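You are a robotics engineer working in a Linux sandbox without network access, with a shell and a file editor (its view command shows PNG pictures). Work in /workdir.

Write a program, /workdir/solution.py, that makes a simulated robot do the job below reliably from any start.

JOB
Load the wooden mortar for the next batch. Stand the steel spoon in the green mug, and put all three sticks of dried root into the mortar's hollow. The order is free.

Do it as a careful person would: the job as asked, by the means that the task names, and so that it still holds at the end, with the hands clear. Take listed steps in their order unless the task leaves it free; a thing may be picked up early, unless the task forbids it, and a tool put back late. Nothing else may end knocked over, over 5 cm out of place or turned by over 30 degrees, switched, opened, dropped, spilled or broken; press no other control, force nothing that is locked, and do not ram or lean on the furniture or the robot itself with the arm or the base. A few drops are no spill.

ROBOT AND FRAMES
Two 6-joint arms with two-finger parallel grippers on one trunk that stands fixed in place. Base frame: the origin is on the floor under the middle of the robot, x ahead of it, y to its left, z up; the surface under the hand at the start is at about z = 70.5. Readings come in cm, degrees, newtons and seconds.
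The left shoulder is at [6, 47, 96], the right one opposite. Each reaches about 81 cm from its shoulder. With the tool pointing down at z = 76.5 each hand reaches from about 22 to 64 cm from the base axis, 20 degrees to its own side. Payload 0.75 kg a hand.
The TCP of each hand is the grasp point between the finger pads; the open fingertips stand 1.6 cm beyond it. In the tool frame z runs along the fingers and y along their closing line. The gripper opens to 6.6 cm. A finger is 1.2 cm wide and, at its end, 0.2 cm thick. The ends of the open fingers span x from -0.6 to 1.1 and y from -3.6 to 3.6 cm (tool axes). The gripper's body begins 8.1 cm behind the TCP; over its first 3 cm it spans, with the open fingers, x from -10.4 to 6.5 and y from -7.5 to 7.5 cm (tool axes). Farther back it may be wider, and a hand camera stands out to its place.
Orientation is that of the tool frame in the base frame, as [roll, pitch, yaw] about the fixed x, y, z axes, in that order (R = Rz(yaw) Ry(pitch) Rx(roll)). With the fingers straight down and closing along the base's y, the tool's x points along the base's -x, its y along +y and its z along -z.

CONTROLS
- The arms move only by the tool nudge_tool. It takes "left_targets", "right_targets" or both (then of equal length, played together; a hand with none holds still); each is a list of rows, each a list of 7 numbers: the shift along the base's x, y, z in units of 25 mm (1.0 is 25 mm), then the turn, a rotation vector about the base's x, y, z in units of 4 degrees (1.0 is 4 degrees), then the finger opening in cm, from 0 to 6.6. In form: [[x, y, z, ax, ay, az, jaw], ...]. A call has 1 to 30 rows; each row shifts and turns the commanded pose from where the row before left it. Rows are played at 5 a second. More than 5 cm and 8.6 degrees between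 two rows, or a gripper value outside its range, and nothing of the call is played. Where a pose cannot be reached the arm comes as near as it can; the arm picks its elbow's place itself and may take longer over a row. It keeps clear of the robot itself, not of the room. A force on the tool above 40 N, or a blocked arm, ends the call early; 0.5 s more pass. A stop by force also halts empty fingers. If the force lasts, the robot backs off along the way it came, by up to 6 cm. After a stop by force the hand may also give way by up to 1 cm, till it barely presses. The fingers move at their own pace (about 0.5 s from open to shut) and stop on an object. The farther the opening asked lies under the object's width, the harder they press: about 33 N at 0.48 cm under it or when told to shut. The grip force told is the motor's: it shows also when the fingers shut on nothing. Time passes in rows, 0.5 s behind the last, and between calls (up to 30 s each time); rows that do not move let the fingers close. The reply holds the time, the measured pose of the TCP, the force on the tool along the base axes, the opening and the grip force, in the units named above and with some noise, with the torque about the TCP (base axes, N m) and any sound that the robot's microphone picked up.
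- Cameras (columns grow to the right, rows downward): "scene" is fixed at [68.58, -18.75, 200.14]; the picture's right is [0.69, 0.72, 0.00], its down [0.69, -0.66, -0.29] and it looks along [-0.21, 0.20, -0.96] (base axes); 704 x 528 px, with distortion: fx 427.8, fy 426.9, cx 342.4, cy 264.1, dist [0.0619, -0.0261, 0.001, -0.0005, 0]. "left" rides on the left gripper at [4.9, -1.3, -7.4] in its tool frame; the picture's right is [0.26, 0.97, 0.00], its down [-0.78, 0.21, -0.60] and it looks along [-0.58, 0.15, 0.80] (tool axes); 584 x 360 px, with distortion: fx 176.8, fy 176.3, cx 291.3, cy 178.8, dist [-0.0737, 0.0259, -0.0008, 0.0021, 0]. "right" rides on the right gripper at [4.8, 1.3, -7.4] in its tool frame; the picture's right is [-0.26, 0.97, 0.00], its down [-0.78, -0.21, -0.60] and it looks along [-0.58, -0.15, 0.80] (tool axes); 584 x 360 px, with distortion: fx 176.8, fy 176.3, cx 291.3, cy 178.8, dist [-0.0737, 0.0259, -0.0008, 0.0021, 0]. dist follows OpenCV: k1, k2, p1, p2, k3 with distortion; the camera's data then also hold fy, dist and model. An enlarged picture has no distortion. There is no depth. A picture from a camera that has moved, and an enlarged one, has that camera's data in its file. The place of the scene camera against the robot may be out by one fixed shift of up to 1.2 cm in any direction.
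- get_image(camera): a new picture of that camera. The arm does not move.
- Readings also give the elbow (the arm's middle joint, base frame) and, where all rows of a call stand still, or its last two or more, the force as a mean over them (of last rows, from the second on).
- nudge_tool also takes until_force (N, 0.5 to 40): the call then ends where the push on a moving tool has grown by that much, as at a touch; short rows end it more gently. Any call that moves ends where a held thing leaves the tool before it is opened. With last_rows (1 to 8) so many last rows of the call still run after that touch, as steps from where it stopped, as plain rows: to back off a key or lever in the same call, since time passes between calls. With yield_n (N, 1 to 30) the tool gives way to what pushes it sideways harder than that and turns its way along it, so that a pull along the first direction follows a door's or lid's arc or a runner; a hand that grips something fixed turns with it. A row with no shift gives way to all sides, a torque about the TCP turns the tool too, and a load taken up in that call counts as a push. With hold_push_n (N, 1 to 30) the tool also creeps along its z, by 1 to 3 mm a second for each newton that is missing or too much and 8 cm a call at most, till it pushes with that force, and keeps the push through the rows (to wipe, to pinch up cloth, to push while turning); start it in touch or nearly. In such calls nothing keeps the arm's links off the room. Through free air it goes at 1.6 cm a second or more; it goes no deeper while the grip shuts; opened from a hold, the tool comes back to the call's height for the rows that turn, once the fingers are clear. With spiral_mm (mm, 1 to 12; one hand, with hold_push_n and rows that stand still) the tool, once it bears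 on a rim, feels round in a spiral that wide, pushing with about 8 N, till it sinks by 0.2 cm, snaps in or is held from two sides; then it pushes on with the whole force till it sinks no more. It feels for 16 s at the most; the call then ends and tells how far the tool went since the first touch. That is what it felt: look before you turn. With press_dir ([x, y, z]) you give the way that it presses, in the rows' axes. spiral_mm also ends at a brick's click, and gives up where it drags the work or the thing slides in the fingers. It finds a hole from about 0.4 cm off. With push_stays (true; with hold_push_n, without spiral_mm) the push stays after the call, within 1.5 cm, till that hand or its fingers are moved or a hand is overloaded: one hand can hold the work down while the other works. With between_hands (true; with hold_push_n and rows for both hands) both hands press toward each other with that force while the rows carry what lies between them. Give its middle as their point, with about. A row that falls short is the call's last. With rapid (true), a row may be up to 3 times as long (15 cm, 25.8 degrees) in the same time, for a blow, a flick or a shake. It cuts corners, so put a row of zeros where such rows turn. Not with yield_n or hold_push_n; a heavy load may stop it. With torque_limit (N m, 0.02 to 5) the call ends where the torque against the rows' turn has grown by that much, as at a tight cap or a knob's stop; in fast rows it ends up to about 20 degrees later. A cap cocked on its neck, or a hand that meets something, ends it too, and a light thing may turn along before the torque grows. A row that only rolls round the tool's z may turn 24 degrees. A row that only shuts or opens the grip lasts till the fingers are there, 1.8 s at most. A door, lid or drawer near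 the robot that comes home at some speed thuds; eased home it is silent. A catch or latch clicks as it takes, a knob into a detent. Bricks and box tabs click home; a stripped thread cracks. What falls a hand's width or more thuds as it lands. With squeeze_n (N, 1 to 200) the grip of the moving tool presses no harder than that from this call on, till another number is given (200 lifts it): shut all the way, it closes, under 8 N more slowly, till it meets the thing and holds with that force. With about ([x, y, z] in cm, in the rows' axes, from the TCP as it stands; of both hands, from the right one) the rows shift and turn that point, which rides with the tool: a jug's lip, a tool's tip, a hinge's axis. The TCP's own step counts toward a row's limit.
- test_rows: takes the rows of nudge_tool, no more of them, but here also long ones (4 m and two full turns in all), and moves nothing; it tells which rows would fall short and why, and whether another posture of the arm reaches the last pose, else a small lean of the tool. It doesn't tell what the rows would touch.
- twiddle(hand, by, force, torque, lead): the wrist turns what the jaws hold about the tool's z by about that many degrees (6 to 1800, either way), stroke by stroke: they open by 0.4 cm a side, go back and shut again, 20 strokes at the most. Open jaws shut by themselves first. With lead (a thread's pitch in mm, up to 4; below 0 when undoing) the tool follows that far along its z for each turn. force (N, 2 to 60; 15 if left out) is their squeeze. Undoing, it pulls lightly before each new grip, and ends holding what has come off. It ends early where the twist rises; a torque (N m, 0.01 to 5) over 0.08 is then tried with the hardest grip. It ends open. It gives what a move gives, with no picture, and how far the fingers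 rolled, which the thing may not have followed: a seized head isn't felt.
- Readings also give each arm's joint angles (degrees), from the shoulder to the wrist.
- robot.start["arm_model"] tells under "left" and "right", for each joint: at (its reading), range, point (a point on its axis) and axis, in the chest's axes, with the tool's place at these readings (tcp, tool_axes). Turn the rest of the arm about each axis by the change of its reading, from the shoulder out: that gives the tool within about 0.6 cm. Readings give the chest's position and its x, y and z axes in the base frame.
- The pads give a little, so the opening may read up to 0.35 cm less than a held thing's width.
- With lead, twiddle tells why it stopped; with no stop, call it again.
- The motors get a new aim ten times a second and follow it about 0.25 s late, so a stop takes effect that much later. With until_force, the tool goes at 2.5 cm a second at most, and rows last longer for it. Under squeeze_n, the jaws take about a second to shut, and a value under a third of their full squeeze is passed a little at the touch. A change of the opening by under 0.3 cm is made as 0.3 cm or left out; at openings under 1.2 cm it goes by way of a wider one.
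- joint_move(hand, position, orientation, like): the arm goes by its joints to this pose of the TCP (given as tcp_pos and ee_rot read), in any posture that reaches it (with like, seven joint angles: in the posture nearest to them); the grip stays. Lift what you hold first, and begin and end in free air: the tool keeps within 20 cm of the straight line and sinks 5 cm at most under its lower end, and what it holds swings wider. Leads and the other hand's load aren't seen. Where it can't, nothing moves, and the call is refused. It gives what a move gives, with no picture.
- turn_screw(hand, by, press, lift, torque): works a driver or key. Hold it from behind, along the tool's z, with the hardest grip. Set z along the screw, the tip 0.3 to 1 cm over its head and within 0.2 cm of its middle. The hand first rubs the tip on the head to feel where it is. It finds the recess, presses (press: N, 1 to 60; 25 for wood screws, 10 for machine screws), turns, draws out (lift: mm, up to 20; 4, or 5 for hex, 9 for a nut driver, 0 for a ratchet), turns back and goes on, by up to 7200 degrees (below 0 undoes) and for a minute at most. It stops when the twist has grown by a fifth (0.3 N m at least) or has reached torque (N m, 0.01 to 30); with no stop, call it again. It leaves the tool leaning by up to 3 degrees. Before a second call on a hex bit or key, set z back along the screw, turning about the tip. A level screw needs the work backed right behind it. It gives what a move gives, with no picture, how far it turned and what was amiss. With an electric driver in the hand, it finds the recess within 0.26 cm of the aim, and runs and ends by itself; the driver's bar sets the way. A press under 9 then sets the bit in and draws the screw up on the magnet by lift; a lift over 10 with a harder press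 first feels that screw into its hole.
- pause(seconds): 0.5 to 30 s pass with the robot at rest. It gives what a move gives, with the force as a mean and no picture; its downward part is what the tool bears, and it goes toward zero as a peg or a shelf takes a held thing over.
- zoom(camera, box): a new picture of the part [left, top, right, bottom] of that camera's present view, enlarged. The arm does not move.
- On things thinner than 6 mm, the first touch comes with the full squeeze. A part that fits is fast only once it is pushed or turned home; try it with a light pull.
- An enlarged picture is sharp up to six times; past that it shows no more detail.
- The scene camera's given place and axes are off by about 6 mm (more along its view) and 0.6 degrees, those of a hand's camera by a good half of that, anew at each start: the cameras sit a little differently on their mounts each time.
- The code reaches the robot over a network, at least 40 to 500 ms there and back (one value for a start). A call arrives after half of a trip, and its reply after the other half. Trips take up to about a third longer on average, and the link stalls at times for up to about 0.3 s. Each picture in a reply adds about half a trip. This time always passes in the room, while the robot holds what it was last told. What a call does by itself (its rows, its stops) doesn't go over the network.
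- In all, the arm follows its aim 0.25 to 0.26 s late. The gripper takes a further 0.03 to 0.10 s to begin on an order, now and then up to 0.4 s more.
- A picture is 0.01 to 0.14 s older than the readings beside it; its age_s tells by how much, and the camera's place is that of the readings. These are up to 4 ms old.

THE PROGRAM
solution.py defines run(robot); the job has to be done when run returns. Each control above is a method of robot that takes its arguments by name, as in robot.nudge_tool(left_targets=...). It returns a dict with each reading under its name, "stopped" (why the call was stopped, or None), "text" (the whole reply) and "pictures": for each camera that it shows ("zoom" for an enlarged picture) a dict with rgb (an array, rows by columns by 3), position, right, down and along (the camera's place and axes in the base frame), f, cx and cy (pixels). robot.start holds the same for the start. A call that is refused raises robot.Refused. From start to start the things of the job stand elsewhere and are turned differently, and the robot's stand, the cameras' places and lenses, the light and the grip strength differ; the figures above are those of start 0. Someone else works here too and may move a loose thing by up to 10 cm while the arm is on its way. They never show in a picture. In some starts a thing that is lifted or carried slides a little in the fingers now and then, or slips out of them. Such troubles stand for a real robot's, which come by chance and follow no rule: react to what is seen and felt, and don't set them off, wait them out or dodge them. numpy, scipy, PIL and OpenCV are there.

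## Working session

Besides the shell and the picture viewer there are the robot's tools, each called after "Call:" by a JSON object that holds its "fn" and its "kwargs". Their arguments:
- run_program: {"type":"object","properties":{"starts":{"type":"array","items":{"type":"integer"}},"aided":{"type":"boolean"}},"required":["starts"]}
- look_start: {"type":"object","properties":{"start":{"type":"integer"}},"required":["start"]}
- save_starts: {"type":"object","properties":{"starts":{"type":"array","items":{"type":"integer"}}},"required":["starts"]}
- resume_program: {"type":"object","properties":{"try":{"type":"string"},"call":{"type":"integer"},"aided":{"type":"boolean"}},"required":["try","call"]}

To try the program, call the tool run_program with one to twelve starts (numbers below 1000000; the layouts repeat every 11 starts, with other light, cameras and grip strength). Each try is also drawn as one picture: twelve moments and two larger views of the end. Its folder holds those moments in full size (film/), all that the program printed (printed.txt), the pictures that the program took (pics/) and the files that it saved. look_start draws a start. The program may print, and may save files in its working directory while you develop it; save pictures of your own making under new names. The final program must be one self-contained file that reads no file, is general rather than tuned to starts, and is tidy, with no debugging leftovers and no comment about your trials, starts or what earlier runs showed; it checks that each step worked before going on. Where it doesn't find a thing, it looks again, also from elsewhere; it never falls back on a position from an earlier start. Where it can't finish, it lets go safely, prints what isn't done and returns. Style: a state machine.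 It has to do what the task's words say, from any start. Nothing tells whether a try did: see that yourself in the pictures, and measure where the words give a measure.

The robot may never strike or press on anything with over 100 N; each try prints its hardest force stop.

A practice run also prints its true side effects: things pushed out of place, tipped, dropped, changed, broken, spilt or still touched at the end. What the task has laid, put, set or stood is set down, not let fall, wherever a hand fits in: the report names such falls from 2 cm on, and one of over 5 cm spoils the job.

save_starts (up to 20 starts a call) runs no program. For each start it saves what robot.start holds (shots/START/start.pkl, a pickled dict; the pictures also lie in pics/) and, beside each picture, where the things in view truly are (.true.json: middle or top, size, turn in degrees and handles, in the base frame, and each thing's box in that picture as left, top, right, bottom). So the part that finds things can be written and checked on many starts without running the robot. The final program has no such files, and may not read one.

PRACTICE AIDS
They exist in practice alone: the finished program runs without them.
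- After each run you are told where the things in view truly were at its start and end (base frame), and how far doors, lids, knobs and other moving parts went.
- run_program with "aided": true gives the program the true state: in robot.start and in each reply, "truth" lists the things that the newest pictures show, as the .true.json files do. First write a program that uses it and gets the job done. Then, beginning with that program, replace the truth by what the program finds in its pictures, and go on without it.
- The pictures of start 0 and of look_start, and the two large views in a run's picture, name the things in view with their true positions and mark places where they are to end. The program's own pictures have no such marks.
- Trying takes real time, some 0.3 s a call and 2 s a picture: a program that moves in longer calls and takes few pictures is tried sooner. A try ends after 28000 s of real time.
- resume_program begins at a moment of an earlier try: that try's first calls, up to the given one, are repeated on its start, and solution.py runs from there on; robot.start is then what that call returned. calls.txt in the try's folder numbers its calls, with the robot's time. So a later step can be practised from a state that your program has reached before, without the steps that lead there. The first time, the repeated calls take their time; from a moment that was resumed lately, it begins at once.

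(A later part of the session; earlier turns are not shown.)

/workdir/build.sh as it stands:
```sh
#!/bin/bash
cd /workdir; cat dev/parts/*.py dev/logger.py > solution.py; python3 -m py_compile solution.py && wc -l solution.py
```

```bash
cd /workdir && cat dev/parts/g_move.py dev/parts/h_job.py dev/logger.py
```

```text
# ------------------------------------------------------------------------------------- moving

BLOCKED = 1.2  # a hand that stays so far behind its way has met something
BEARING = 12.0  # an upward force, in N, that friction does not explain


class Mover:
    """Moves the arms around the things that the world knows of."""

    def __init__(self, robot, world):
        self.robot, self.world = robot, world
        self.lookouts = []

    def room(self, arm, tools):
        """Room left by the hand and its load at each of the poses."""
        thing, hold = arm.load or (None, None)
        room = self.world.clearance(arm, tools, max(arm.jaw, arm.width), thing)
        if thing:
            carried = spread_out(tools @ inverse(hold), thing.points)
            room = np.minimum(room, self.world.distance(carried, thing).min(axis=1))
        other = self.robot.other(arm)
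        elbow, wrist, tool = other.chain(other.q)
        hand = spread_out(tools, hand_points(arm.sign, OPEN)[0])
        apart = np.minimum(rod_distance(hand, elbow, wrist, 6.0), rod_distance(hand, wrist, tool[:3, 3], 8.0))
        return np.minimum(room, apart.min(axis=1))

    def route(self, arm, goal, step):
        """Joint angles along a way to the goal: straight if there is room, else over the things."""
        for height in (0, 86, 89, 93, 98, 104, 112):
            corners = [raised(arm, tool, max(0.0, height - tool[2, 3])) for tool in (arm.tool, goal)]
            corners[0] = arm.tool if height <= arm.tool[2, 3] else corners[0]
            if any(corner is None for corner in corners):
                continue
            up = [arm.q] if height <= arm.tool[2, 3] else arm.line(arm.q, corners[0], min(step, 2.0))
            down = arm.line(arm.solve(corners[1]), goal, min(step, 2.0))
            if not up or not down:
                continue
            for over in (arm.line(up[-1], corners[1], step), arm.sweep(up[-1], arm.solve(corners[1]), step)):
                if over:
                    tools = np.array([arm.forward(q) for q in [up[-1], *over]])
                    room = self.room(arm, tools)
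                    wanted = [max(room[end], 0.0 if height else -9.0) - 0.2 + 0.2 * norm(tools[:, :3, 3] - tools[end, :3, 3])
                              for end in (0, -1)]
                    if (room >= np.minimum(np.minimum(*wanted), 2.0)).all():
                        return up + over + down
        raise Trouble(f"the {arm.name} arm finds no free way")

    def run(self, paths, jaw=None):
        stopped = self.robot.follow(paths, jaw)
        if stopped:
            raise Trouble(stopped)
        for arm in paths:
            if arm.load and not arm.load[0].is_held(arm):
                raise Trouble(f"the {arm.load[0].name} has left the fingers")

    def travel(self, arm, goal, jaw=None):
        if goal is None:
            raise Trouble(f"the {arm.name} arm cannot reach where it has to go")
        self.run({arm: self.route(arm, goal, 2.5 if arm.load else 4.0)}, jaw)
        dbg('travel', arm.name, *difference(arm.tool, goal), arm.width)

    def straight(self, arm, goal, step=1.0, jaw=None):
        """Move in a straight line; returns how far off the goal the tool has come to rest."""
        path = arm.line(arm.q, goal, step) if goal is not None else None
        if path is None:
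            raise Trouble(f"the {arm.name} arm cannot move on in a straight line")
        self.run({arm: path}, jaw)
        dbg('straight', arm.name, *difference(arm.tool, goal), 'F', arm.force, arm.width)
        return norm(difference(arm.tool, goal)[0])

    def settle(self, arm, goal, tolerance):
        """Take out what friction has left of the way, but do not press on what the hand touches."""
        for _ in range(2):
            if norm(difference(arm.tool, goal)[0]) > tolerance and arm.force[2] < BEARING:
                self.straight(arm, goal)

    def descend(self, arm, goal, step):
        if self.straight(arm, goal, step) > BLOCKED:
            raise Trouble(f"something is in the way of the {arm.name} hand")

    def grip(self, arm, jaw, tool=None):
        """Move the fingers, and the tool a little with them. A thing that shifts between them ends a call early."""
        for _ in range(3):
            path = arm.line(arm.q, tool, 0.2) if tool is not None else None
            aims = arm.aims(path) if path else [arm.aim] * 3
            stopped = self.robot.play({arm: [(aim, jaw) for aim in aims]})
            if not stopped:
                return
        raise Trouble(stopped)

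    def withdraw(self, arm):
        """Open the fingers, draw them back along themselves and rise clear of the things."""
        arm.load = None
        self.grip(arm, min(OPEN, max(arm.width + 1.4, 3.2)))
        back = shifted(arm.tool, -4.0 * arm.tool[:3, 2])
        free = arm.line(arm.q, back, 1.0) and self.room(arm, back[None])[0] > min(0.0, self.room(arm, arm.tool[None])[0])
        self.straight(arm, back if free else raised(arm, arm.tool, 3.5))
        self.straight(arm, raised(arm, arm.tool, 6.0), 2.0, OPEN)

    def viewpoint(self, arm, points, near):
        """A free pose, not far from the pose near, from which the camera sees the points well and in a new way."""
        middle, eye = points.mean(axis=0), inverse(arm.view.tool)[:3, 3]
        turns = [near[:3, :3]] + [hand_turn(heading(middle - arm.shoulder) + yaw, pitch)
                                  for yaw in range(-120, 121, 30) for pitch in (-15, 0, 15, 30, 45)]
        sights = np.array([distance * rot(0, sideways) @ rot(1, -forward) @ UP for distance in (17, 20, 24, 28, 33)
                           for sideways in range(-50, 51, 10) for forward in (0, 8, 16, 28)])
        tools = np.repeat([pose(turn=turn) for turn in turns], len(sights), axis=0)
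        tools[:, :3, 3] = np.vstack([middle - (eye + sights) @ turn.T for turn in turns])
        local = (points - tools[:, None, :3, 3]) @ tools[:, :3, :3]
        free = arm.view.beside_hand(arm.width if arm.load else OPEN, arm.load)
        free = cv2.erode(free, np.ones((21, 21), np.uint8), borderValue=0)
        hidden = 1 - sample(free, arm.view.pixels_of_hand(local), cv2.INTER_NEAREST).mean(axis=1)
        eyes = spread_out(tools, eye[None])
        hidden += behind_mortar(self.world.mortar, eyes, (points + 2 * middle) / 3).mean(axis=1)
        slant = 1 - unit(eyes[:, 0] - middle)[:, 2]
        costs = (4.0 * hidden**1.5 + 2.0 * slant + 4.0 * slant**2
                 + 0.07 * norm(tools[:, :3, 3] - near[:3, 3]) + 0.006 * norm(vector_of(tools[:, :3, :3] @ near[:3, :3].T)))
        if arm.load:
            costs += self.world.peril(tools[:, :3, 3])
        for lookout in self.lookouts:
            costs += 2.0 * np.exp(-norm(tools[:, :3, 3] - lookout[:3, 3]) / 4)
        for index in np.argsort(costs):
            if arm.solve(tools[index], spare=2.0) is not None and self.room(arm, tools[index][None])[0] > 1.5:
                dbg('viewpoint', costs[index], tools[index][:3, 3], tools[index][:3, 2])
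                return tools[index]
        return None

    def look(self, arm, middle, radius, near):
        """Take a picture of what lies within the radius."""
        lookout = self.viewpoint(arm, middle + circle(radius, 25)[1:], near)
        self.travel(arm, lookout, None if arm.load else OPEN)
        self.lookouts.append(lookout)
        return self.robot.picture(arm)


# ---------------------------------------------------------------------------------------- job

MOST_STEPS, MOST_TROUBLES = 200, 14
# Places from which the hands look over the table, left and right together: x, y, z, yaw, pitch.
SURVEY = (((36, 42, 106, 0, 0), (38, -46, 108, 0, 0)),
          ((32, 16, 110, 0, 0), (42, -38, 98, -20, 15)),
          ((46, 12, 104, 0, 14), (34, -36, 104, 70, 10)),
          ((36, 2, 103, -40, 20), (44, -36, 108, 0, -5)),
          ((42, 32, 108, 10, 25), (30, -18, 110, 0, 0)),
          ((40, 32, 97, -80, 0), (48, -16, 106, 10, 16)),
          ((36, 34, 95, 0, 0), (36, -4, 105, 40, 12)))
SEARCH = (((50, 44, 100, 20, 5), (50, -50, 100, -20, 5)),
          ((54, 24, 100, -20, 5), (56, -30, 100, 20, 8)),
          ((50, 12, 100, -70, 15), (28, -40, 98, 0, -12)),
          ((28, 20, 98, -20, -12), (50, -20, 100, 70, 15)),
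          ((30, 40, 98, 0, -12), (28, -16, 98, 20, -12)))


def station(place):
    return pose(place[:3], hand_turn(*place[3:]))


class Job:
    """The state machine: each state does one step, checks it and returns the next state.

    survey (-> search) -> choose -> approach -> grasp -> carry -> lower -> release -> inspect -> choose ...
    A step that fails leads to recover. The job ends when a survey shows nothing left to do.
    """

    def __init__(self, link):
        self.robot, self.world = Robot(link), World()
        self.mover = Mover(self.robot, self.world)
        self.arm = self.thing = self.plan = self.goal = None
        self.views = []
        self.calibrated = self.just_surveyed = self.levelled = False
        self.troubles = self.setbacks = 0

    def run(self):
        state = self.survey
        for _ in range(MOST_STEPS):
            try:
                dbg('==', state.__name__)
                state = state()
            except (Trouble, self.robot.link.Refused) as trouble:
                print(f"{state.__name__}: {trouble}")
                dbg('TROUBLE', trouble)
                self.troubles += 1
                state = self.recover if self.troubles <= MOST_TROUBLES + 3 else None
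            if state is None:
                break
        print("Not done: " + "; ".join(self.world.undone()) if self.world.undone() else "Done.")

    # -- looking round

    def park(self, arm):
        home = station(SURVEY[0][self.robot.arms.index(arm)])
        if norm(difference(arm.tool, home)[0]) > 3:
            self.mover.travel(arm, home, OPEN)

    def tour(self, places):
        """Take pictures from the places; tells whether all pictures together show every thing."""
        arms = self.robot.arms
        for pair in places:
            self.mover.run({arm: arm.sweep(arm.q, arm.solve(station(place)), 4.0) for arm, place in zip(arms, pair)}, OPEN)
            self.views += [self.robot.picture(arm) for arm in arms]
        self.just_surveyed = True
        if not self.calibrated:
            self.calibrated = calibrate(arms, self.views) > (0.85 if places is SURVEY else 0.5)
        return self.calibrated and self.world.take_stock(self.views)

    def survey(self):
        if self.arm:
            self.park(self.arm)
        self.views = []
        return self.choose if self.tour(SURVEY) else self.search

    def search(self):
        self.tour(SEARCH)
        return self.choose if self.world.mortar is not None else None

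    def choose(self):
        """The spoon first, as it lies over the hollow; then the sticks, the farthest first."""
        world = self.world
        things = [world.spoon] * (world.spoon is not None and world.mug is not None)
        if len(world.laid) < STICKS:
            things += sorted(world.sticks, key=lambda stick: (-stick.floor, -norm((stick.frame - world.mortar)[:2, 3])))
        for thing in things if self.troubles < MOST_TROUBLES else ():
            plan = make_plan(world, self.robot, thing)
            if plan:
                dbg('plan', thing.name, thing.frame[:3, 3], plan.arm.name, plan.relay, plan.cost, plan.grip.tool[:3, 2])
                self.arm, self.thing, self.plan = plan.arm, thing, plan
                self.just_surveyed, self.levelled, self.setbacks = False, False, 0
                return self.approach
        return None if self.just_surveyed else self.survey

    # -- taking

    def entry(self):
        return self.thing.entry(self.thing.stance @ self.plan.grip.tool, self.plan.grip.jaw)

    def still_there(self, view, radius):
        """Find the thing anew; tells whether the plan for it still holds."""
        frame = self.thing.seen_again(view, self.world, radius)
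        if frame is None:
            raise Trouble(f"the {self.thing.name} is no longer where it was")
        shift, turn = difference(self.thing.frame, frame)
        dbg('seen', shift, turn)
        self.thing.frame = frame
        room = self.world.clearance(self.arm, self.entry()[None], self.plan.grip.jaw, self.thing)[0]
        return norm(shift) < 1.5 and abs(turn[2]) < 12 and room > -0.6 and self.arm.solve(self.entry()) is not None

    def approach(self):
        self.park(self.robot.other(self.arm))
        view = self.mover.look(self.arm, self.thing.frame[:3, 3], self.thing.reach, shifted(self.entry(), 10 * UP))
        return self.grasp if self.still_there(view, 12) else self.choose

    def grasp(self):
        arm, thing, grip, mover = self.arm, self.thing, self.plan.grip, self.mover
        mover.travel(arm, raised(arm, self.entry(), 4.0), OPEN)
        if not self.still_there(self.robot.picture(arm), 6):
            return self.choose
        entry, tool = self.entry(), thing.stance @ grip.tool
        self.world.failed_grips.append(entry)
        mover.straight(arm, raised(arm, entry, 2.2), jaw=grip.jaw)
        mover.settle(arm, raised(arm, entry, 2.2), 0.5)
        mover.descend(arm, entry, 0.6)
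        mover.settle(arm, entry, 0.4)
        if entry[2, 3] > tool[2, 3] + 0.1:
            mover.grip(arm, thing.width + 0.7, shifted(arm.tool, (tool - entry)[:3, 3]))
        mover.grip(arm, 0.0)
        dbg('width', arm.width, arm.force, difference(arm.tool, tool)[0])
        if not thing.is_held(arm):
            raise Trouble(f"the fingers have missed the {thing.name}")
        across = tool[:3, 1] * (tool[:3, 1] @ (tool - arm.tool)[:3, 3])
        arm.load = thing, inverse(thing.frame) @ shifted(arm.tool, across)
        mover.straight(arm, raised(arm, arm.tool, 4.0))
        self.world.failed_grips.pop()
        return self.carry

    # -- bringing

    @property
    def to_mug(self):
        return isinstance(self.thing, Spoon) and not self.plan.relay

    @property
    def askew(self):
        """A spoon that has rolled on edge between the fingers may hang anyhow."""
        return self.to_mug and self.arm.width < Spoon.on_edge and not self.levelled

    def find_rest(self):
        """The tool's pose with the load on the mortar's top, or else where it came from."""
        arm, thing = self.arm, self.thing
        frames = thing.resting_places(self.world)
        tool = best_place(self.world, arm, thing, arm.load[1], (frames, np.zeros(len(frames))))[1]
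        return thing.frame @ arm.load[1] if tool is None else tool

    def find_goal(self):
        """The tool's pose for setting the load down. Where this grip cannot finish after all, a second one has to."""
        arm, world = self.arm, self.world
        for self.plan.relay in (True,) if self.plan.relay else (False, True):
            goals = relay_goals(world, self.robot, self.thing) if self.plan.relay else self.thing.goals(world)
            cost, tool = best_place(world, arm, self.thing, arm.load[1], goals)
            if tool is not None:
                dbg('goal', cost, tool[:3, 3], tool[:3, 2])
                return tool
        raise Trouble(f"there is no way to set the {self.thing.name} down")

    def carry(self):
        """Bring the load to where the camera sees its goal, and see that the goal has not moved."""
        if self.askew:
            return self.level
        arm, world = self.arm, self.world
        near = self.find_goal()
        site = world.mug if self.to_mug else world.mortar
        near[2, 3] = MORTAR_TOP + 7
        view = self.mover.look(arm, site[:3, 3], MUG_RADIUS + 1 if self.to_mug else HOLLOW, near)
        seen = (world.see_mug if self.to_mug else world.see_mortar)([view], around(site, 22))
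        if not seen:
            raise Trouble(f"the {'mug' if self.to_mug else 'mortar'} is no longer where it was")
        shift = difference(site, world.mug if self.to_mug else world.mortar)[0]
        dbg('site moved', shift)
        return self.lower if norm(shift) < 1.5 and not self.askew else self.carry

    def level(self):
        """Touch the spoon down on the mortar's top, which sets it level between the fingers."""
        arm, mover, rest = self.arm, self.mover, self.find_rest()
        mover.straight(arm, raised(arm, arm.tool, max(0.0, MORTAR_TOP + 11 - arm.tool[2, 3])), 2.0)
        mover.travel(arm, raised(arm, rest, 9.0))
        mover.straight(arm, shifted(rest, UP * (SPOON[:, 1].max() - SPOON_RISE)), 0.6)
        mover.straight(arm, raised(arm, arm.tool, 4.0))
        self.levelled = True
        return self.carry

    def lower(self):
        arm, mover, goal = self.arm, self.mover, self.find_goal()
        height = OVER_MUG if self.to_mug else 4.0
        mover.travel(arm, raised(arm, goal, height))
        mover.settle(arm, raised(arm, goal, height), 0.4)
        if self.askew:
            return self.level
        if self.to_mug:
            mover.descend(arm, raised(arm, goal, 6.0), 0.8)
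        mover.descend(arm, raised(arm, goal, 2.0), 0.8)
        mover.straight(arm, goal, 0.5)
        if self.to_mug and mug_is_gone(self.robot.picture(arm), self.world.mug):
            raise Trouble("the mug is not around the spoon")
        return self.release

    def release(self):
        arm, thing, world = self.arm, self.thing, self.world
        thing.frame, thing.floor = arm.tool @ inverse(arm.load[1]), MORTAR_TOP
        if self.to_mug:
            world.spoon = None
        self.mover.withdraw(arm)
        return self.choose if self.plan.relay else self.inspect

    def inspect(self):
        """See that the thing has stayed where it was put."""
        arm, world = self.arm, self.world
        if self.to_mug:
            view = self.mover.look(arm, world.mug[:3, 3] + 3 * UP, 7.0, shifted(arm.tool, 5 * UP))
            arrived = world.standing = world.see_mug([view], around(world.mug, 12)) and spoon_stands([view], world.mug)
        else:
            world.sticks.remove(self.thing)
            view = self.mover.look(arm, self.thing.frame[:3, 3], self.thing.reach, arm.tool)
            arrived = stick_is_laid([view], world.mortar, self.thing.frame)
            world.laid += [world.stick_in_hollow(self.thing.frame)] * bool(arrived)
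        if not arrived:
            raise Trouble(f"the {self.thing.name} is not seen where it was put")
        self.mover.lookouts.clear()
        return self.choose

    # -- after trouble

    def recover(self):
        """Get clear. What is still held is tried again, or else put back; the rest is looked for anew."""
        arm = self.arm
        self.robot.pause(0.5)
        if arm is None:
            return self.survey
        if not (arm.load and self.thing.is_held(arm)):
            if arm.tool[2, 3] < MORTAR_TOP + 6:
                self.mover.withdraw(arm)
            arm.load = None
            return self.survey
        self.setbacks += 1
        clear = raised(arm, arm.tool, max(0.0, MORTAR_TOP + 10 - arm.tool[2, 3]))
        if self.setbacks < 5 and clear is not None:
            self.mover.straight(arm, clear)
        if self.setbacks < 3 and self.troubles < MOST_TROUBLES:
            return self.carry
        return self.put_back

    def put_back(self):
        rest = self.find_rest()
        self.mover.travel(self.arm, raised(self.arm, rest, 4.0))
        self.mover.straight(self.arm, rest, 0.5)
        self.mover.withdraw(self.arm)
        return self.survey


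def run(robot):
    Job(robot).run()


import pickle as _pickle, time as _time, traceback as _tb
class _Log:
    def __init__(s, link):
        s.link=link; s.start=link.start; s.Refused=link.Refused; s.calls=[('start',{},link.start)]
    def __getattr__(s,name):
        f=getattr(s.link,name)
        def call(**kw):
            r=f(**kw); s.calls.append((name,kw,r)); return r
        return call
_run=run
_NOTES=open('notes.txt','w')
_LOG=None
def dbg(*a):
    n=len(_LOG.calls)-1 if _LOG else 0
    with np.printoptions(precision=2,suppress=True,linewidth=200): print(f'[{n}]',*a,file=_NOTES,flush=True)
def run(link):
    global _LOG
    _LOG=L=_Log(link); t=_time.process_time()
    try: _run(L)
    finally:
        dbg('cpu',_time.process_time()-t)
        _pickle.dump(L.calls,open('log.pkl','wb'))
```

```bash
cd /workdir && sed -i 's/Poses on the flat ends of the mortar.s top, where the other hand can take over\./Poses on the flat ends of the mortar'"'"'s top, where it can be taken with a second grip./' dev/parts/e_world.py && grep -n "flat ends" dev/parts/e_world.py && ./build.sh && cat dev/n.sh dev/s.sh
```

```text
204:        """Poses on the flat ends of the mortar's top, where it can be taken with a second grip."""
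1616 solution.py
#!/bin/bash
# n.sh rundir from to : notes without noise
grep -v -E "^\[[0-9]+\] (stick|hollow|mug |again|held|==)" runs/$1/notes.txt | grep -v "^ \[" | awk -F'[][]' -v a=$2 -v b=$3 '$2>=a && $2<=b' | cut -c1-130
#!/bin/bash
# s.sh pattern rundirs... : selected notes
p=$1; shift; for d in "$@"; do echo "-- $d"; grep -E "^\[[0-9]+\] ($p)" $d/notes.txt | cut -c1-${W:-110}; done
```

Call:
{"fn": "run_program", "kwargs": {"starts": [75,76,77,78,79,80,81,82,83,84,85], "aided": true}}

```text
start 75: the program ran to its end; ended at 253 s after 145 calls; force stops 0; side effects: none; picture: runs/020_start75/film.png
truly, at the start (base frame, cm): steel spoon middle [34.6, -19.0, 83.8], turned -173.0 degrees; mug middle [37.6, -43.2, 75.2], turned -93.0 degrees; phone stand middle [76.9, 64.0, 89.5], turned 70.0 degrees; stick of dried root middle [39.1, 27.8, 71.6], turned 36.0 degrees; wooden mortar middle [43.0, -8.6, 76.7], turned -173.0 degrees; stick of dried root middle [47.1, 19.0, 71.7], turned -90.0 degrees; stick of dried root middle [48.9, 34.9, 71.6], turned -86.0 degrees
truly, at the end (base frame, cm): steel spoon middle [38.3, -44.7, 79.3], turned 100.0 degrees; mug middle [37.6, -43.2, 75.2], turned -93.0 degrees; phone stand middle [76.9, 64.0, 89.5], turned 70.0 degrees; stick of dried root middle [41.8, -8.3, 77.7], turned 102.0 degrees; wooden mortar middle [43.0, -8.6, 76.7], turned -173.0 degrees; stick of dried root middle [45.9, -6.9, 77.8], turned -65.0 degrees; stick of dried root middle [43.1, -8.9, 75.9], turned -127.0 degrees; blue pail middle [68.3, 40.3, 80.4], turned -90.0 degrees; white dosing cup middle [73.2, 36.4, 74.1], turned -90.0 degrees
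truly, parts that move: bristles of the flat brush turns from -45 (shut) to 45 (open) degrees: 1.3 at the start, 1.3 to 1.3 on the way, 1.3 at the end
Done.

start 76: the program ran to its end; ended at 193 s after 123 calls; force stops 0; side effects: none; picture: runs/020_start76/film.png
truly, at the start (base frame, cm): steel spoon middle [44.2, -14.2, 83.8], turned -88.0 degrees; mug middle [34.3, -44.0, 75.2], turned -65.0 degrees; phone stand middle [88.2, 56.9, 89.5], turned -143.0 degrees; stick of dried root middle [30.0, 23.2, 71.6], turned 63.0 degrees; wooden mortar middle [34.5, -5.1, 76.7], turned -88.0 degrees; stick of dried root middle [44.2, 25.0, 71.7], turned -75.0 degrees; stick of dried root middle [38.6, 33.3, 71.6], turned 1.0 degrees
truly, at the end (base frame, cm): steel spoon middle [33.5, -45.1, 78.7], turned 90.0 degrees; mug middle [34.3, -44.0, 75.2], turned -65.0 degrees; phone stand middle [88.2, 56.9, 89.5], turned -143.0 degrees; stick of dried root middle [31.8, -6.9, 77.6], turned -69.0 degrees; wooden mortar middle [34.5, -5.1, 76.7], turned -88.0 degrees; stick of dried root middle [36.6, -4.4, 78.0], turned -64.0 degrees; stick of dried root middle [35.2, -4.4, 76.0], turned -40.0 degrees; blue pail middle [63.3, 45.3, 80.4], turned -90.0 degrees; white dosing cup middle [68.2, 41.4, 74.1], turned -90.0 degrees
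truly, parts that move: bristles of the flat brush turns from -45 (shut) to 45 (open) degrees: 1.3 at the start, 1.3 to 1.3 on the way, 1.3 at the end
Done.

start 77: the program ran to its end; ended at 299 s after 180 calls; force stops 0; side effects: none; picture: runs/020_start77/film.png
truly, at the start (base frame, cm): steel spoon middle [42.7, -24.2, 83.8], turned -102.0 degrees; mug middle [40.3, -49.7, 75.2], turned -86.0 degrees; phone stand middle [77.0, 61.4, 89.5], turned 22.0 degrees; stick of dried root middle [28.7, 18.5, 71.6], turned -77.0 degrees; wooden mortar middle [35.5, -13.0, 76.7], turned -102.0 degrees; stick of dried root middle [42.0, 19.0, 71.7], turned -90.0 degrees; stick of dried root middle [38.3, 44.4, 71.6], turned -150.0 degrees
truly, at the end (base frame, cm): steel spoon middle [40.4, -50.6, 78.8], turned 88.0 degrees; mug middle [40.3, -49.7, 75.2], turned -86.0 degrees; phone stand middle [77.0, 61.4, 89.5], turned 22.0 degrees; stick of dried root middle [33.3, -12.8, 78.0], turned -48.0 degrees; wooden mortar middle [35.5, -13.0, 76.7], turned -102.0 degrees; stick of dried root middle [37.7, -12.8, 77.6], turned -71.0 degrees; stick of dried root middle [35.3, -13.1, 75.9], turned 51.0 degrees; blue pail middle [63.3, 40.3, 80.4], turned -90.0 degrees; white dosing cup middle [68.2, 36.4, 74.1], turned -90.0 degrees
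truly, parts that move: bristles of the flat brush turns from -45 (shut) to 45 (open) degrees: 1.3 at the start, 1.3 to 1.3 on the way, 1.3 at the end; upper pole of the phone stand slides from 0 (shut) to 200 (open) mm: -0 at the start, -0 to -0 on the way, -0 at the end; right leg of the small tripod turns from 0 (shut) to 40 (open) degrees: -0 at the start, -0 to -0 on the way, -0 at the end
carry: stopped in row 1 (left hand): the held thing left the tool; the commanded pose is now the measured one
Done.

start 78: the program ran to its end; ended at 324 s after 179 calls; force stops 0; side effects: root was dropped, not set down; stick of dried root was let fall 7 cm into its place; picture: runs/020_start78/film.png
truly, at the start (base frame, cm): steel spoon middle [43.3, -22.1, 83.8], turned -133.0 degrees; mug middle [38.7, -42.8, 75.2], turned -103.0 degrees; phone stand middle [83.9, 78.5, 89.5], turned -5.0 degrees; stick of dried root middle [37.6, 25.9, 71.6], turned 129.0 degrees; wooden mortar middle [42.9, -8.7, 76.7], turned -133.0 degrees; stick of dried root middle [47.3, 28.2, 71.7], turned 61.0 degrees; stick of dried root middle [39.3, 36.9, 71.6], turned -179.0 degrees
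truly, at the end (base frame, cm): steel spoon middle [38.6, -43.6, 78.7], turned 84.0 degrees; mug middle [38.7, -42.8, 75.2], turned -103.0 degrees; phone stand middle [83.9, 78.5, 89.5], turned -5.0 degrees; stick of dried root middle [44.4, -10.2, 77.8], turned -165.0 degrees; wooden mortar middle [42.9, -8.7, 76.7], turned -133.0 degrees; stick of dried root middle [44.6, -5.2, 77.6], turned -12.0 degrees; stick of dried root middle [42.4, -9.0, 75.9], turned -133.0 degrees; blue pail middle [68.3, 45.3, 80.4], turned -90.0 degrees; white dosing cup middle [73.2, 41.4, 74.1], turned -90.0 degrees
truly, parts that move: bristles of the flat brush turns from -45 (shut) to 45 (open) degrees: 1.3 at the start, 1.3 to 1.3 on the way, 1.3 at the end
lower: stopped in row 6 (left hand): the held thing left the tool; the commanded pose is now the measured one
Done.

start 79: the program ran to its end; ended at 913 s after 508 calls; force stops 11, the hardest at 60 N; side effects: root was dropped, not set down; stick of dried root was let fall 7 cm into its place; picture: runs/020_start79/film.png
truly, at the start (base frame, cm): steel spoon middle [33.5, -1.2, 83.8], turned 179.0 degrees; mug middle [41.6, -32.3, 75.2], turned 52.0 degrees; phone stand middle [78.2, 72.7, 89.5], turned -19.0 degrees; stick of dried root middle [32.5, 36.8, 71.6], turned 175.0 degrees; wooden mortar middle [43.1, 8.1, 76.7], turned 179.0 degrees; stick of dried root middle [35.8, 25.3, 71.7], turned -168.0 degrees; stick of dried root middle [44.0, 47.2, 71.6], turned 86.0 degrees; blue pail middle [63.3, 45.3, 80.4], turned -90.0 degrees
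truly, at the end (base frame, cm): steel spoon middle [39.2, -5.6, 71.4], turned 178.0 degrees; mug middle [41.6, -32.3, 75.2], turned 52.0 degrees; phone stand middle [78.2, 72.7, 89.5], turned -19.0 degrees; stick of dried root middle [44.1, 9.5, 76.8], turned 138.0 degrees; wooden mortar middle [43.0, 7.9, 76.7], turned 179.0 degrees; stick of dried root middle [36.3, 21.6, 71.7], turned -177.0 degrees; stick of dried root middle [42.2, 7.2, 76.0], turned -43.0 degrees; blue pail middle [63.3, 45.3, 80.4], turned -90.0 degrees; white dosing cup middle [68.2, 41.4, 74.1], turned -90.0 degrees
truly, parts that move: bristles of the flat brush turns from -45 (shut) to 45 (open) degrees: 1.3 at the start, 1.3 to 1.3 on the way, 1.3 at the end
carry: stopped in row 5 (right hand): the held thing left the tool; the commanded pose is now the measured one
grasp: stopped in row 4 (right hand): the force on the tool passed its limit at 40 N (the readings are from after the stop); the commanded pose is now the measured one
grasp: stopped in row 8 (right hand): the force on the tool passed its limit at 40 N (the readings are from after the stop); the commanded pose is now the measured one
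approach: stopped in row 3 (right hand): the force on the tool passed its limit at 40 N (the readings are from after the stop); the commanded pose is now the measured one
grasp: stopped in row 8 (right hand): the force on the tool passed its limit at 40 N (the readings are from after the stop); the commanded pose is now the measured one
grasp: stopped in row 10 (right hand): the force on the tool passed its limit at 40 N (the readings are from after the stop); the commanded pose is now the measured one
grasp: stopped in row 2 (right hand): the force on the tool passed its limit at 48 N (the readings are from after the stop); the commanded pose is now the measured one
grasp: stopped in row 4 (right hand): the force on the tool passed its limit at 40 N (the readings are from after the stop); the commanded pose is now the measured one
carry: stopped in row 5 (left hand): the held thing left the tool; the commanded pose is now the measured one
grasp: stopped in row 8 (left hand): the force on the tool passed its limit at 60 N (the readings are from after the stop); the commanded pose is now the measured one
grasp: stopped in row 4 (left hand): the held thing left the tool; the commanded pose is now the measured one
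grasp: stopped in row 10 (left hand): the force on the tool passed its limit at 42 N (the readings are from after the stop); the commanded pose is now the measured one
grasp: stopped in row 7 (left hand): the force on the tool passed its limit at 40 N (the readings are from after the stop); the commanded pose is now the measured one
grasp: stopped in row 6 (left hand): the force on the tool passed its limit at 40 N (the readings are from after the stop); the commanded pose is now the measured one
Not done: the spoon does not stand in the mug; only 2 of the sticks are in the hollow

start 80: the program ran to its end; ended at 260 s after 133 calls; force stops 0; side effects: none; picture: runs/020_start80/film.png
truly, at the start (base frame, cm): steel spoon middle [51.1, 5.6, 83.8], turned 16.0 degrees; mug middle [41.3, -31.9, 75.2], turned -87.0 degrees; phone stand middle [94.8, 66.8, 89.5], turned 39.0 degrees; stick of dried root middle [44.1, 26.3, 71.6], turned -70.0 degrees; wooden mortar middle [44.4, -6.0, 76.7], turned 16.0 degrees; stick of dried root middle [50.8, 19.5, 71.7], turned 85.0 degrees; stick of dried root middle [44.7, 40.5, 71.6], turned -96.0 degrees
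truly, at the end (base frame, cm): steel spoon middle [43.9, -30.5, 78.8], turned 169.0 degrees; mug middle [41.3, -31.9, 75.2], turned -87.0 degrees; phone stand middle [94.8, 66.8, 89.5], turned 39.0 degrees; stick of dried root middle [46.1, -4.4, 76.9], turned -42.0 degrees; wooden mortar middle [44.4, -6.0, 76.7], turned 16.0 degrees; stick of dried root middle [42.0, -8.0, 76.9], turned 142.0 degrees; stick of dried root middle [43.8, -5.9, 76.0], turned 142.0 degrees; blue pail middle [73.3, 40.3, 80.4], turned -90.0 degrees
truly, parts that move: bristles of the flat brush turns from -45 (shut) to 45 (open) degrees: 1.3 at the start, 1.3 to 1.3 on the way, 1.3 at the end; right leg of the small tripod turns from 0 (shut) to 40 (open) degrees: -0 at the start, -0 to -0 on the way, -0 at the end
Done.

start 81: the program ran to its end; ended at 240 s after 132 calls; force stops 0; side effects: none; picture: runs/020_start81/film.png
truly, at the start (base frame, cm): steel spoon middle [51.3, -16.4, 83.8], turned -80.0 degrees; mug middle [46.6, -43.5, 75.2], turned 62.0 degrees; phone stand middle [81.0, 73.0, 89.5], turned -10.0 degrees; stick of dried root middle [38.8, 26.5, 71.6], turned 29.0 degrees; wooden mortar middle [40.4, -8.6, 76.7], turned -80.0 degrees; stick of dried root middle [47.0, 24.0, 71.7], turned -90.0 degrees; stick of dried root middle [43.3, 42.1, 71.6], turned 104.0 degrees
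truly, at the end (base frame, cm): steel spoon middle [46.4, -48.3, 79.3], turned 100.0 degrees; mug middle [46.6, -43.5, 75.2], turned 62.0 degrees; phone stand middle [81.0, 73.0, 89.5], turned -10.0 degrees; stick of dried root middle [43.1, -7.7, 76.8], turned 120.0 degrees; wooden mortar middle [40.4, -8.6, 76.7], turned -80.0 degrees; stick of dried root middle [37.2, -8.0, 77.2], turned 111.0 degrees; stick of dried root middle [40.3, -8.4, 76.0], turned 121.0 degrees; blue pail middle [68.3, 45.3, 80.4], turned -90.0 degrees; white dosing cup middle [73.2, 41.4, 74.1], turned -90.0 degrees
truly, parts that move: bristles of the flat brush turns from -45 (shut) to 45 (open) degrees: 1.3 at the start, 1.3 to 1.3 on the way, 1.3 at the end
Done.

start 82: the program ran to its end; ended at 340 s after 181 calls; force stops 0; side effects: none; picture: runs/020_start82/film.png
truly, at the start (base frame, cm): steel spoon middle [49.8, -13.6, 83.8], turned -8.0 degrees; mug middle [44.9, -51.3, 75.2], turned -141.0 degrees; phone stand middle [83.3, 66.4, 89.5], turned -21.0 degrees; stick of dried root middle [39.1, 14.6, 71.6], turned -53.0 degrees; wooden mortar middle [39.0, -21.4, 76.7], turned -9.0 degrees; stick of dried root middle [50.3, 14.1, 71.7], turned 89.0 degrees; stick of dried root middle [46.5, 27.3, 71.6], turned 70.0 degrees
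truly, at the end (base frame, cm): steel spoon middle [46.4, -47.5, 78.8], turned -89.0 degrees; mug middle [44.9, -51.3, 75.2], turned -141.0 degrees; phone stand middle [83.3, 66.4, 89.5], turned -21.0 degrees; stick of dried root middle [39.7, -24.6, 77.1], turned 36.0 degrees; wooden mortar middle [39.0, -21.4, 76.7], turned -9.0 degrees; stick of dried root middle [37.1, -19.4, 76.3], turned 36.0 degrees; stick of dried root middle [38.8, -21.6, 76.0], turned -142.0 degrees; blue pail middle [68.3, 35.3, 80.4], turned -90.0 degrees; white dosing cup middle [73.2, 31.4, 74.1], turned -90.0 degrees
truly, parts that move: bristles of the flat brush turns from -45 (shut) to 45 (open) degrees: 1.3 at the start, 1.3 to 1.3 on the way, 1.3 at the end
Done.

start 83: the program ran to its end; ended at 376 s after 188 calls; force stops 0; side effects: none; picture: runs/020_start83/film.png
truly, at the start (base frame, cm): steel spoon middle [53.7, -18.8, 83.8], turned -85.0 degrees; mug middle [45.0, -37.6, 75.2], turned 7.0 degrees; phone stand middle [95.2, 63.9, 89.5], turned 139.0 degrees; stick of dried root middle [36.6, 14.0, 71.6], turned -10.0 degrees; wooden mortar middle [43.6, -10.1, 76.7], turned -85.0 degrees; stick of dried root middle [47.0, 14.0, 71.7], turned -90.0 degrees; stick of dried root middle [35.7, 33.7, 71.6], turned 78.0 degrees
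truly, at the end (base frame, cm): steel spoon middle [42.5, -35.2, 78.8], turned -81.0 degrees; mug middle [45.0, -37.6, 75.2], turned 7.0 degrees; phone stand middle [95.2, 63.9, 89.5], turned 139.0 degrees; stick of dried root middle [41.7, -8.4, 76.8], turned -129.0 degrees; wooden mortar middle [43.6, -10.1, 76.7], turned -85.0 degrees; stick of dried root middle [45.6, -12.1, 76.8], turned -130.0 degrees; stick of dried root middle [43.4, -10.2, 75.9], turned 49.0 degrees; blue pail middle [68.3, 35.3, 80.4], turned -90.0 degrees; white dosing cup middle [73.2, 31.4, 74.1], turned -90.0 degrees
truly, parts that move: bristles of the flat brush turns from -45 (shut) to 45 (open) degrees: 1.3 at the start, 1.3 to 1.3 on the way, 1.3 at the end; right leg of the small tripod turns from 0 (shut) to 40 (open) degrees: -0 at the start, -0 to -0 on the way, -0 at the end
Done.

start 84: the program ran to its end; ended at 255 s after 145 calls; force stops 0; side effects: none; picture: runs/020_start84/film.png
truly, at the start (base frame, cm): steel spoon middle [38.9, -20.9, 83.8], turned -159.0 degrees; mug middle [46.2, -43.8, 75.2], turned -22.0 degrees; phone stand middle [88.8, 55.1, 89.5], turned -83.0 degrees; stick of dried root middle [35.0, 21.5, 71.6], turned 136.0 degrees; wooden mortar middle [44.5, -8.8, 76.7], turned -159.0 degrees; stick of dried root middle [47.9, 21.4, 71.7], turned 122.0 degrees; stick of dried root middle [40.2, 37.7, 71.6], turned 102.0 degrees
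truly, at the end (base frame, cm): steel spoon middle [44.4, -45.8, 78.8], turned 91.0 degrees; mug middle [46.2, -43.8, 75.2], turned -22.0 degrees; phone stand middle [88.8, 55.1, 89.5], turned -83.0 degrees; stick of dried root middle [44.1, -7.8, 77.9], turned -67.0 degrees; wooden mortar middle [44.5, -8.8, 76.7], turned -159.0 degrees; stick of dried root middle [41.5, -9.5, 77.9], turned 114.0 degrees; stick of dried root middle [44.4, -9.1, 75.9], turned 50.0 degrees; blue pail middle [68.3, 40.3, 80.4], turned -90.0 degrees; white dosing cup middle [73.2, 36.4, 74.1], turned -90.0 degrees
truly, parts that move: bristles of the flat brush turns from -45 (shut) to 45 (open) degrees: 1.3 at the start, 1.3 to 1.3 on the way, 1.3 at the end
Done.

start 85: the program ran to its end; ended at 410 s after 208 calls; force stops 0; side effects: none; picture: runs/020_start85/film.png
truly, at the start (base frame, cm): steel spoon middle [51.1, -3.5, 83.8], turned -5.0 degrees; mug middle [45.0, -38.4, 75.2], turned 84.0 degrees; phone stand middle [81.8, 81.5, 89.5], turned -80.0 degrees; stick of dried root middle [37.1, 19.2, 71.6], turned 69.0 degrees; wooden mortar middle [40.9, -12.1, 76.7], turned -5.0 degrees; stick of dried root middle [46.5, 25.8, 71.7], turned -140.0 degrees; stick of dried root middle [43.0, 40.9, 71.6], turned -105.0 degrees
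truly, at the end (base frame, cm): steel spoon middle [44.8, -37.5, 78.8], turned -82.0 degrees; mug middle [45.0, -38.4, 75.2], turned 84.0 degrees; phone stand middle [81.8, 81.5, 89.5], turned -80.0 degrees; stick of dried root middle [39.0, -10.9, 76.6], turned 49.0 degrees; wooden mortar middle [40.9, -12.1, 76.7], turned -5.0 degrees; stick of dried root middle [43.1, -14.0, 77.4], turned 53.0 degrees; stick of dried root middle [41.2, -12.8, 76.1], turned -129.0 degrees; blue pail middle [68.3, 45.3, 80.4], turned -90.0 degrees; white dosing cup middle [73.2, 41.4, 74.1], turned -90.0 degrees
truly, parts that move: bristles of the flat brush turns from -45 (shut) to 45 (open) degrees: 1.3 at the start, 1.3 to 1.3 on the way, 1.3 at the end
grasp: the stick of root is no longer where it was
Done.
```

```bash
cd /workdir && dev/n.sh 020_start79 14 200 | grep -v -E "leaning|spoon [0-9]|viewpoint|laid" | head -120
```

```text
[21] plan spoon [33.68 -1.36 84.04] right False 1.817349744611779 [ 0.17 -0.12 -0.98]
[22] travel left [-0.15 -0.04  0.25] [ 0.45 -0.03 -0.41] 6.59
[23] travel right [-0.16  0.04 -0.  ] [0.58 1.52 0.58] 6.59
[24] seen [ 0.   -0.19  0.04] [-3.28  0.15  0.3 ]
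[25] travel right [ 0.03  0.32 -0.08] [-0.27 -0.49  0.02] 6.59
[26] seen [ 0.09  0.1  -0.03] [ 2.37 -0.02  0.09]
[27] straight right [ 0.09  0.02 -0.1 ] [ 0.09 -0.01 -0.38] F [-18.  -23.4  -1.7] 3.59
[28] straight right [ 0.05 -0.07 -0.06] [-0.32 -0.    0.07] F [ 7.6 10.9  8.7] 3.59
[30] width 0.74 [12.2 16.6 10.2] [ 0.01 -0.09 -0.06]
[31] straight right [-0.02  0.06  0.88] [ 1.07 -0.5   0.03] F [21.1 30.  -1.3] 0.74
[31] goal 0.28566660497047935 [ 40.51 -32.27  82.76] [-0.28  0.83 -0.48]
[32] TROUBLE stopped in row 5 (right hand): the held thing left the tool; the commanded pose is now the measured one
[35] straight right [-0.07 -0.12  0.04] [ 0.31 -0.    0.25] F [-21.1 -24.6  -4.9] 3.18
[36] straight right [-0.05 -0.15  0.78] [ 0.55 -0.68 -0.06] F [-1.1 -0.7 -8.1] 6.59
[37] travel right [-0.    0.19 -1.34] [-1.54  0.51 -0.02] 6.59
[58] plan spoon [39.39 -5.85 71.6 ] right False 3.9132184652756905 [ 0.17 -0.4  -0.9 ]
[59] travel left [-0.13  0.19 -0.41] [ 0.35 -0.03 -0.01] 6.59
[60] travel right [ 0.18  0.33 -0.29] [-0.07  0.55  1.1 ] 6.59
[61] seen [ 0.01  0.02 -0.19] [-0.48 -1.55 -0.57]
[62] TROUBLE stopped in row 4 (right hand): the force on the tool passed its limit at 40 N (the readings are from after the stop);
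[65] straight right [ 0.13 -0.1  -0.24] [ 0.03 -0.07  0.04] F [15.7 11.  -8.8] 6.59
[66] straight right [-0.29 -0.11  0.2 ] [-0.27  0.18  0.04] F [-1.7 -1.  -9.2] 6.59
[67] travel right [-0.36  0.02 -1.43] [-1.51  0.04 -1.18] 6.59
[88] plan spoon [39.43 -5.83 71.57] right False 3.8198814796610727 [ 0.31 -0.39 -0.87]
[89] travel left [-0.21  0.02 -0.04] [ 0.34  0.07 -0.11] 6.59
[90] travel right [0.26 0.22 0.44] [-0.11  0.87  1.44] 6.59
[91] seen [-0.18  0.04 -0.16] [-0.66 -1.59 -0.46]
[92] TROUBLE stopped in row 8 (right hand): the force on the tool passed its limit at 40 N (the readings are from after the stop);
[95] straight right [-0.07 -0.07  0.3 ] [ 0.11 -0.41  0.08] F [12.8  8.  -8.8] 6.59
[96] straight right [-0.05  0.03 -0.02] [-0.01  0.16  0.21] F [-2.4  0.  -8.7] 6.59
[97] travel right [-0.46 -0.18 -1.29] [-0.9  -0.18 -1.28] 6.59
[118] plan spoon [39.39 -5.84 71.59] right False 3.7981272518240914 [ 0.31 -0.39 -0.87]
[119] travel left [-0.18  0.07  0.07] [ 0.26  0.06 -0.71] 6.59
[120] travel right [ 0.28  0.66 -0.35] [-0.6  -0.37  0.04] 6.59
[121] seen [ 0.02  0.03 -0.18] [ 0.04 -1.59 -0.11]
[122] travel right [-0.5  -1.86 -3.74] [-3.95  2.82  2.12] 6.62
[123] seen [-0.06 -0.09  0.02] [-9.65  0.3  -0.98]
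[123] plan spoon [39.36 -5.91 71.42] right False 4.021128893895977 [ 0.31 -0.55 -0.78]
[124] TROUBLE stopped in row 3 (right hand): the force on the tool passed its limit at 40 N (the readings are from after the stop)
[127] straight right [0.02 0.12 1.12] [ 0.59 -0.52  0.1 ] F [17.3 11.5 -8.5] 6.59
[128] straight right [-0.1  -0.01  0.26] [ 0.03 -0.04 -0.18] F [-1.8  0.5 -7.7] 6.59
[129] travel right [-0.28 -0.67 -1.9 ] [-0.99 -0.76 -1.37] 6.59
[150] plan spoon [39.39 -5.92 71.58] right False 4.597638071438896 [ 0.17 -0.4  -0.9 ]
[151] travel left [-0.24  0.15  0.01] [ 0.56 -0.02 -0.41] 6.59
[152] travel right [ 0.24  0.17 -0.36] [-0.99  1.39  1.22] 6.59
[153] seen [-0.05  0.05 -0.17] [ 0.57 -1.38 -1.13]
[154] TROUBLE stopped in row 8 (right hand): the force on the tool passed its limit at 40 N (the readings are from after the stop)
[157] straight right [-0.1  -0.03 -0.39] [-0.31  0.38 -0.06] F [16.2  9.9 -9.1] 6.59
[158] straight right [ 0.   -0.   -0.06] [-0.01 -0.5   0.34] F [-1.6 -0.4 -9.7] 6.59
[159] travel right [-0.67 -0.19 -1.28] [-1.22  0.09 -1.3 ] 6.59
[180] plan spoon [39.38 -5.92 71.55] right False 4.724159646467397 [-0.   -0.41 -0.91]
[181] travel left [ 0.01  0.06 -0.3 ] [ 0.26  0.16 -0.9 ] 6.59
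[182] travel right [0.14 0.36 0.07] [-0.12  1.31  1.19] 6.59
[183] seen [ 0.02 -0.08 -0.17] [-1.   -1.66  0.24]
[184] TROUBLE stopped in row 10 (right hand): the force on the tool passed its limit at 40 N (the readings are from after the stop
[187] straight right [ 0.27 -0.05  0.55] [ 0.41 -0.57 -0.22] F [14.4 11.1 -7.4] 6.59
[188] straight right [-0.24  0.04  0.04] [ 0.2  -0.05  0.33] F [-2.  -0.2 -8.3] 6.59
[189] travel right [-0.08 -0.44 -1.11] [-1.23  0.24 -0.83] 6.59
```

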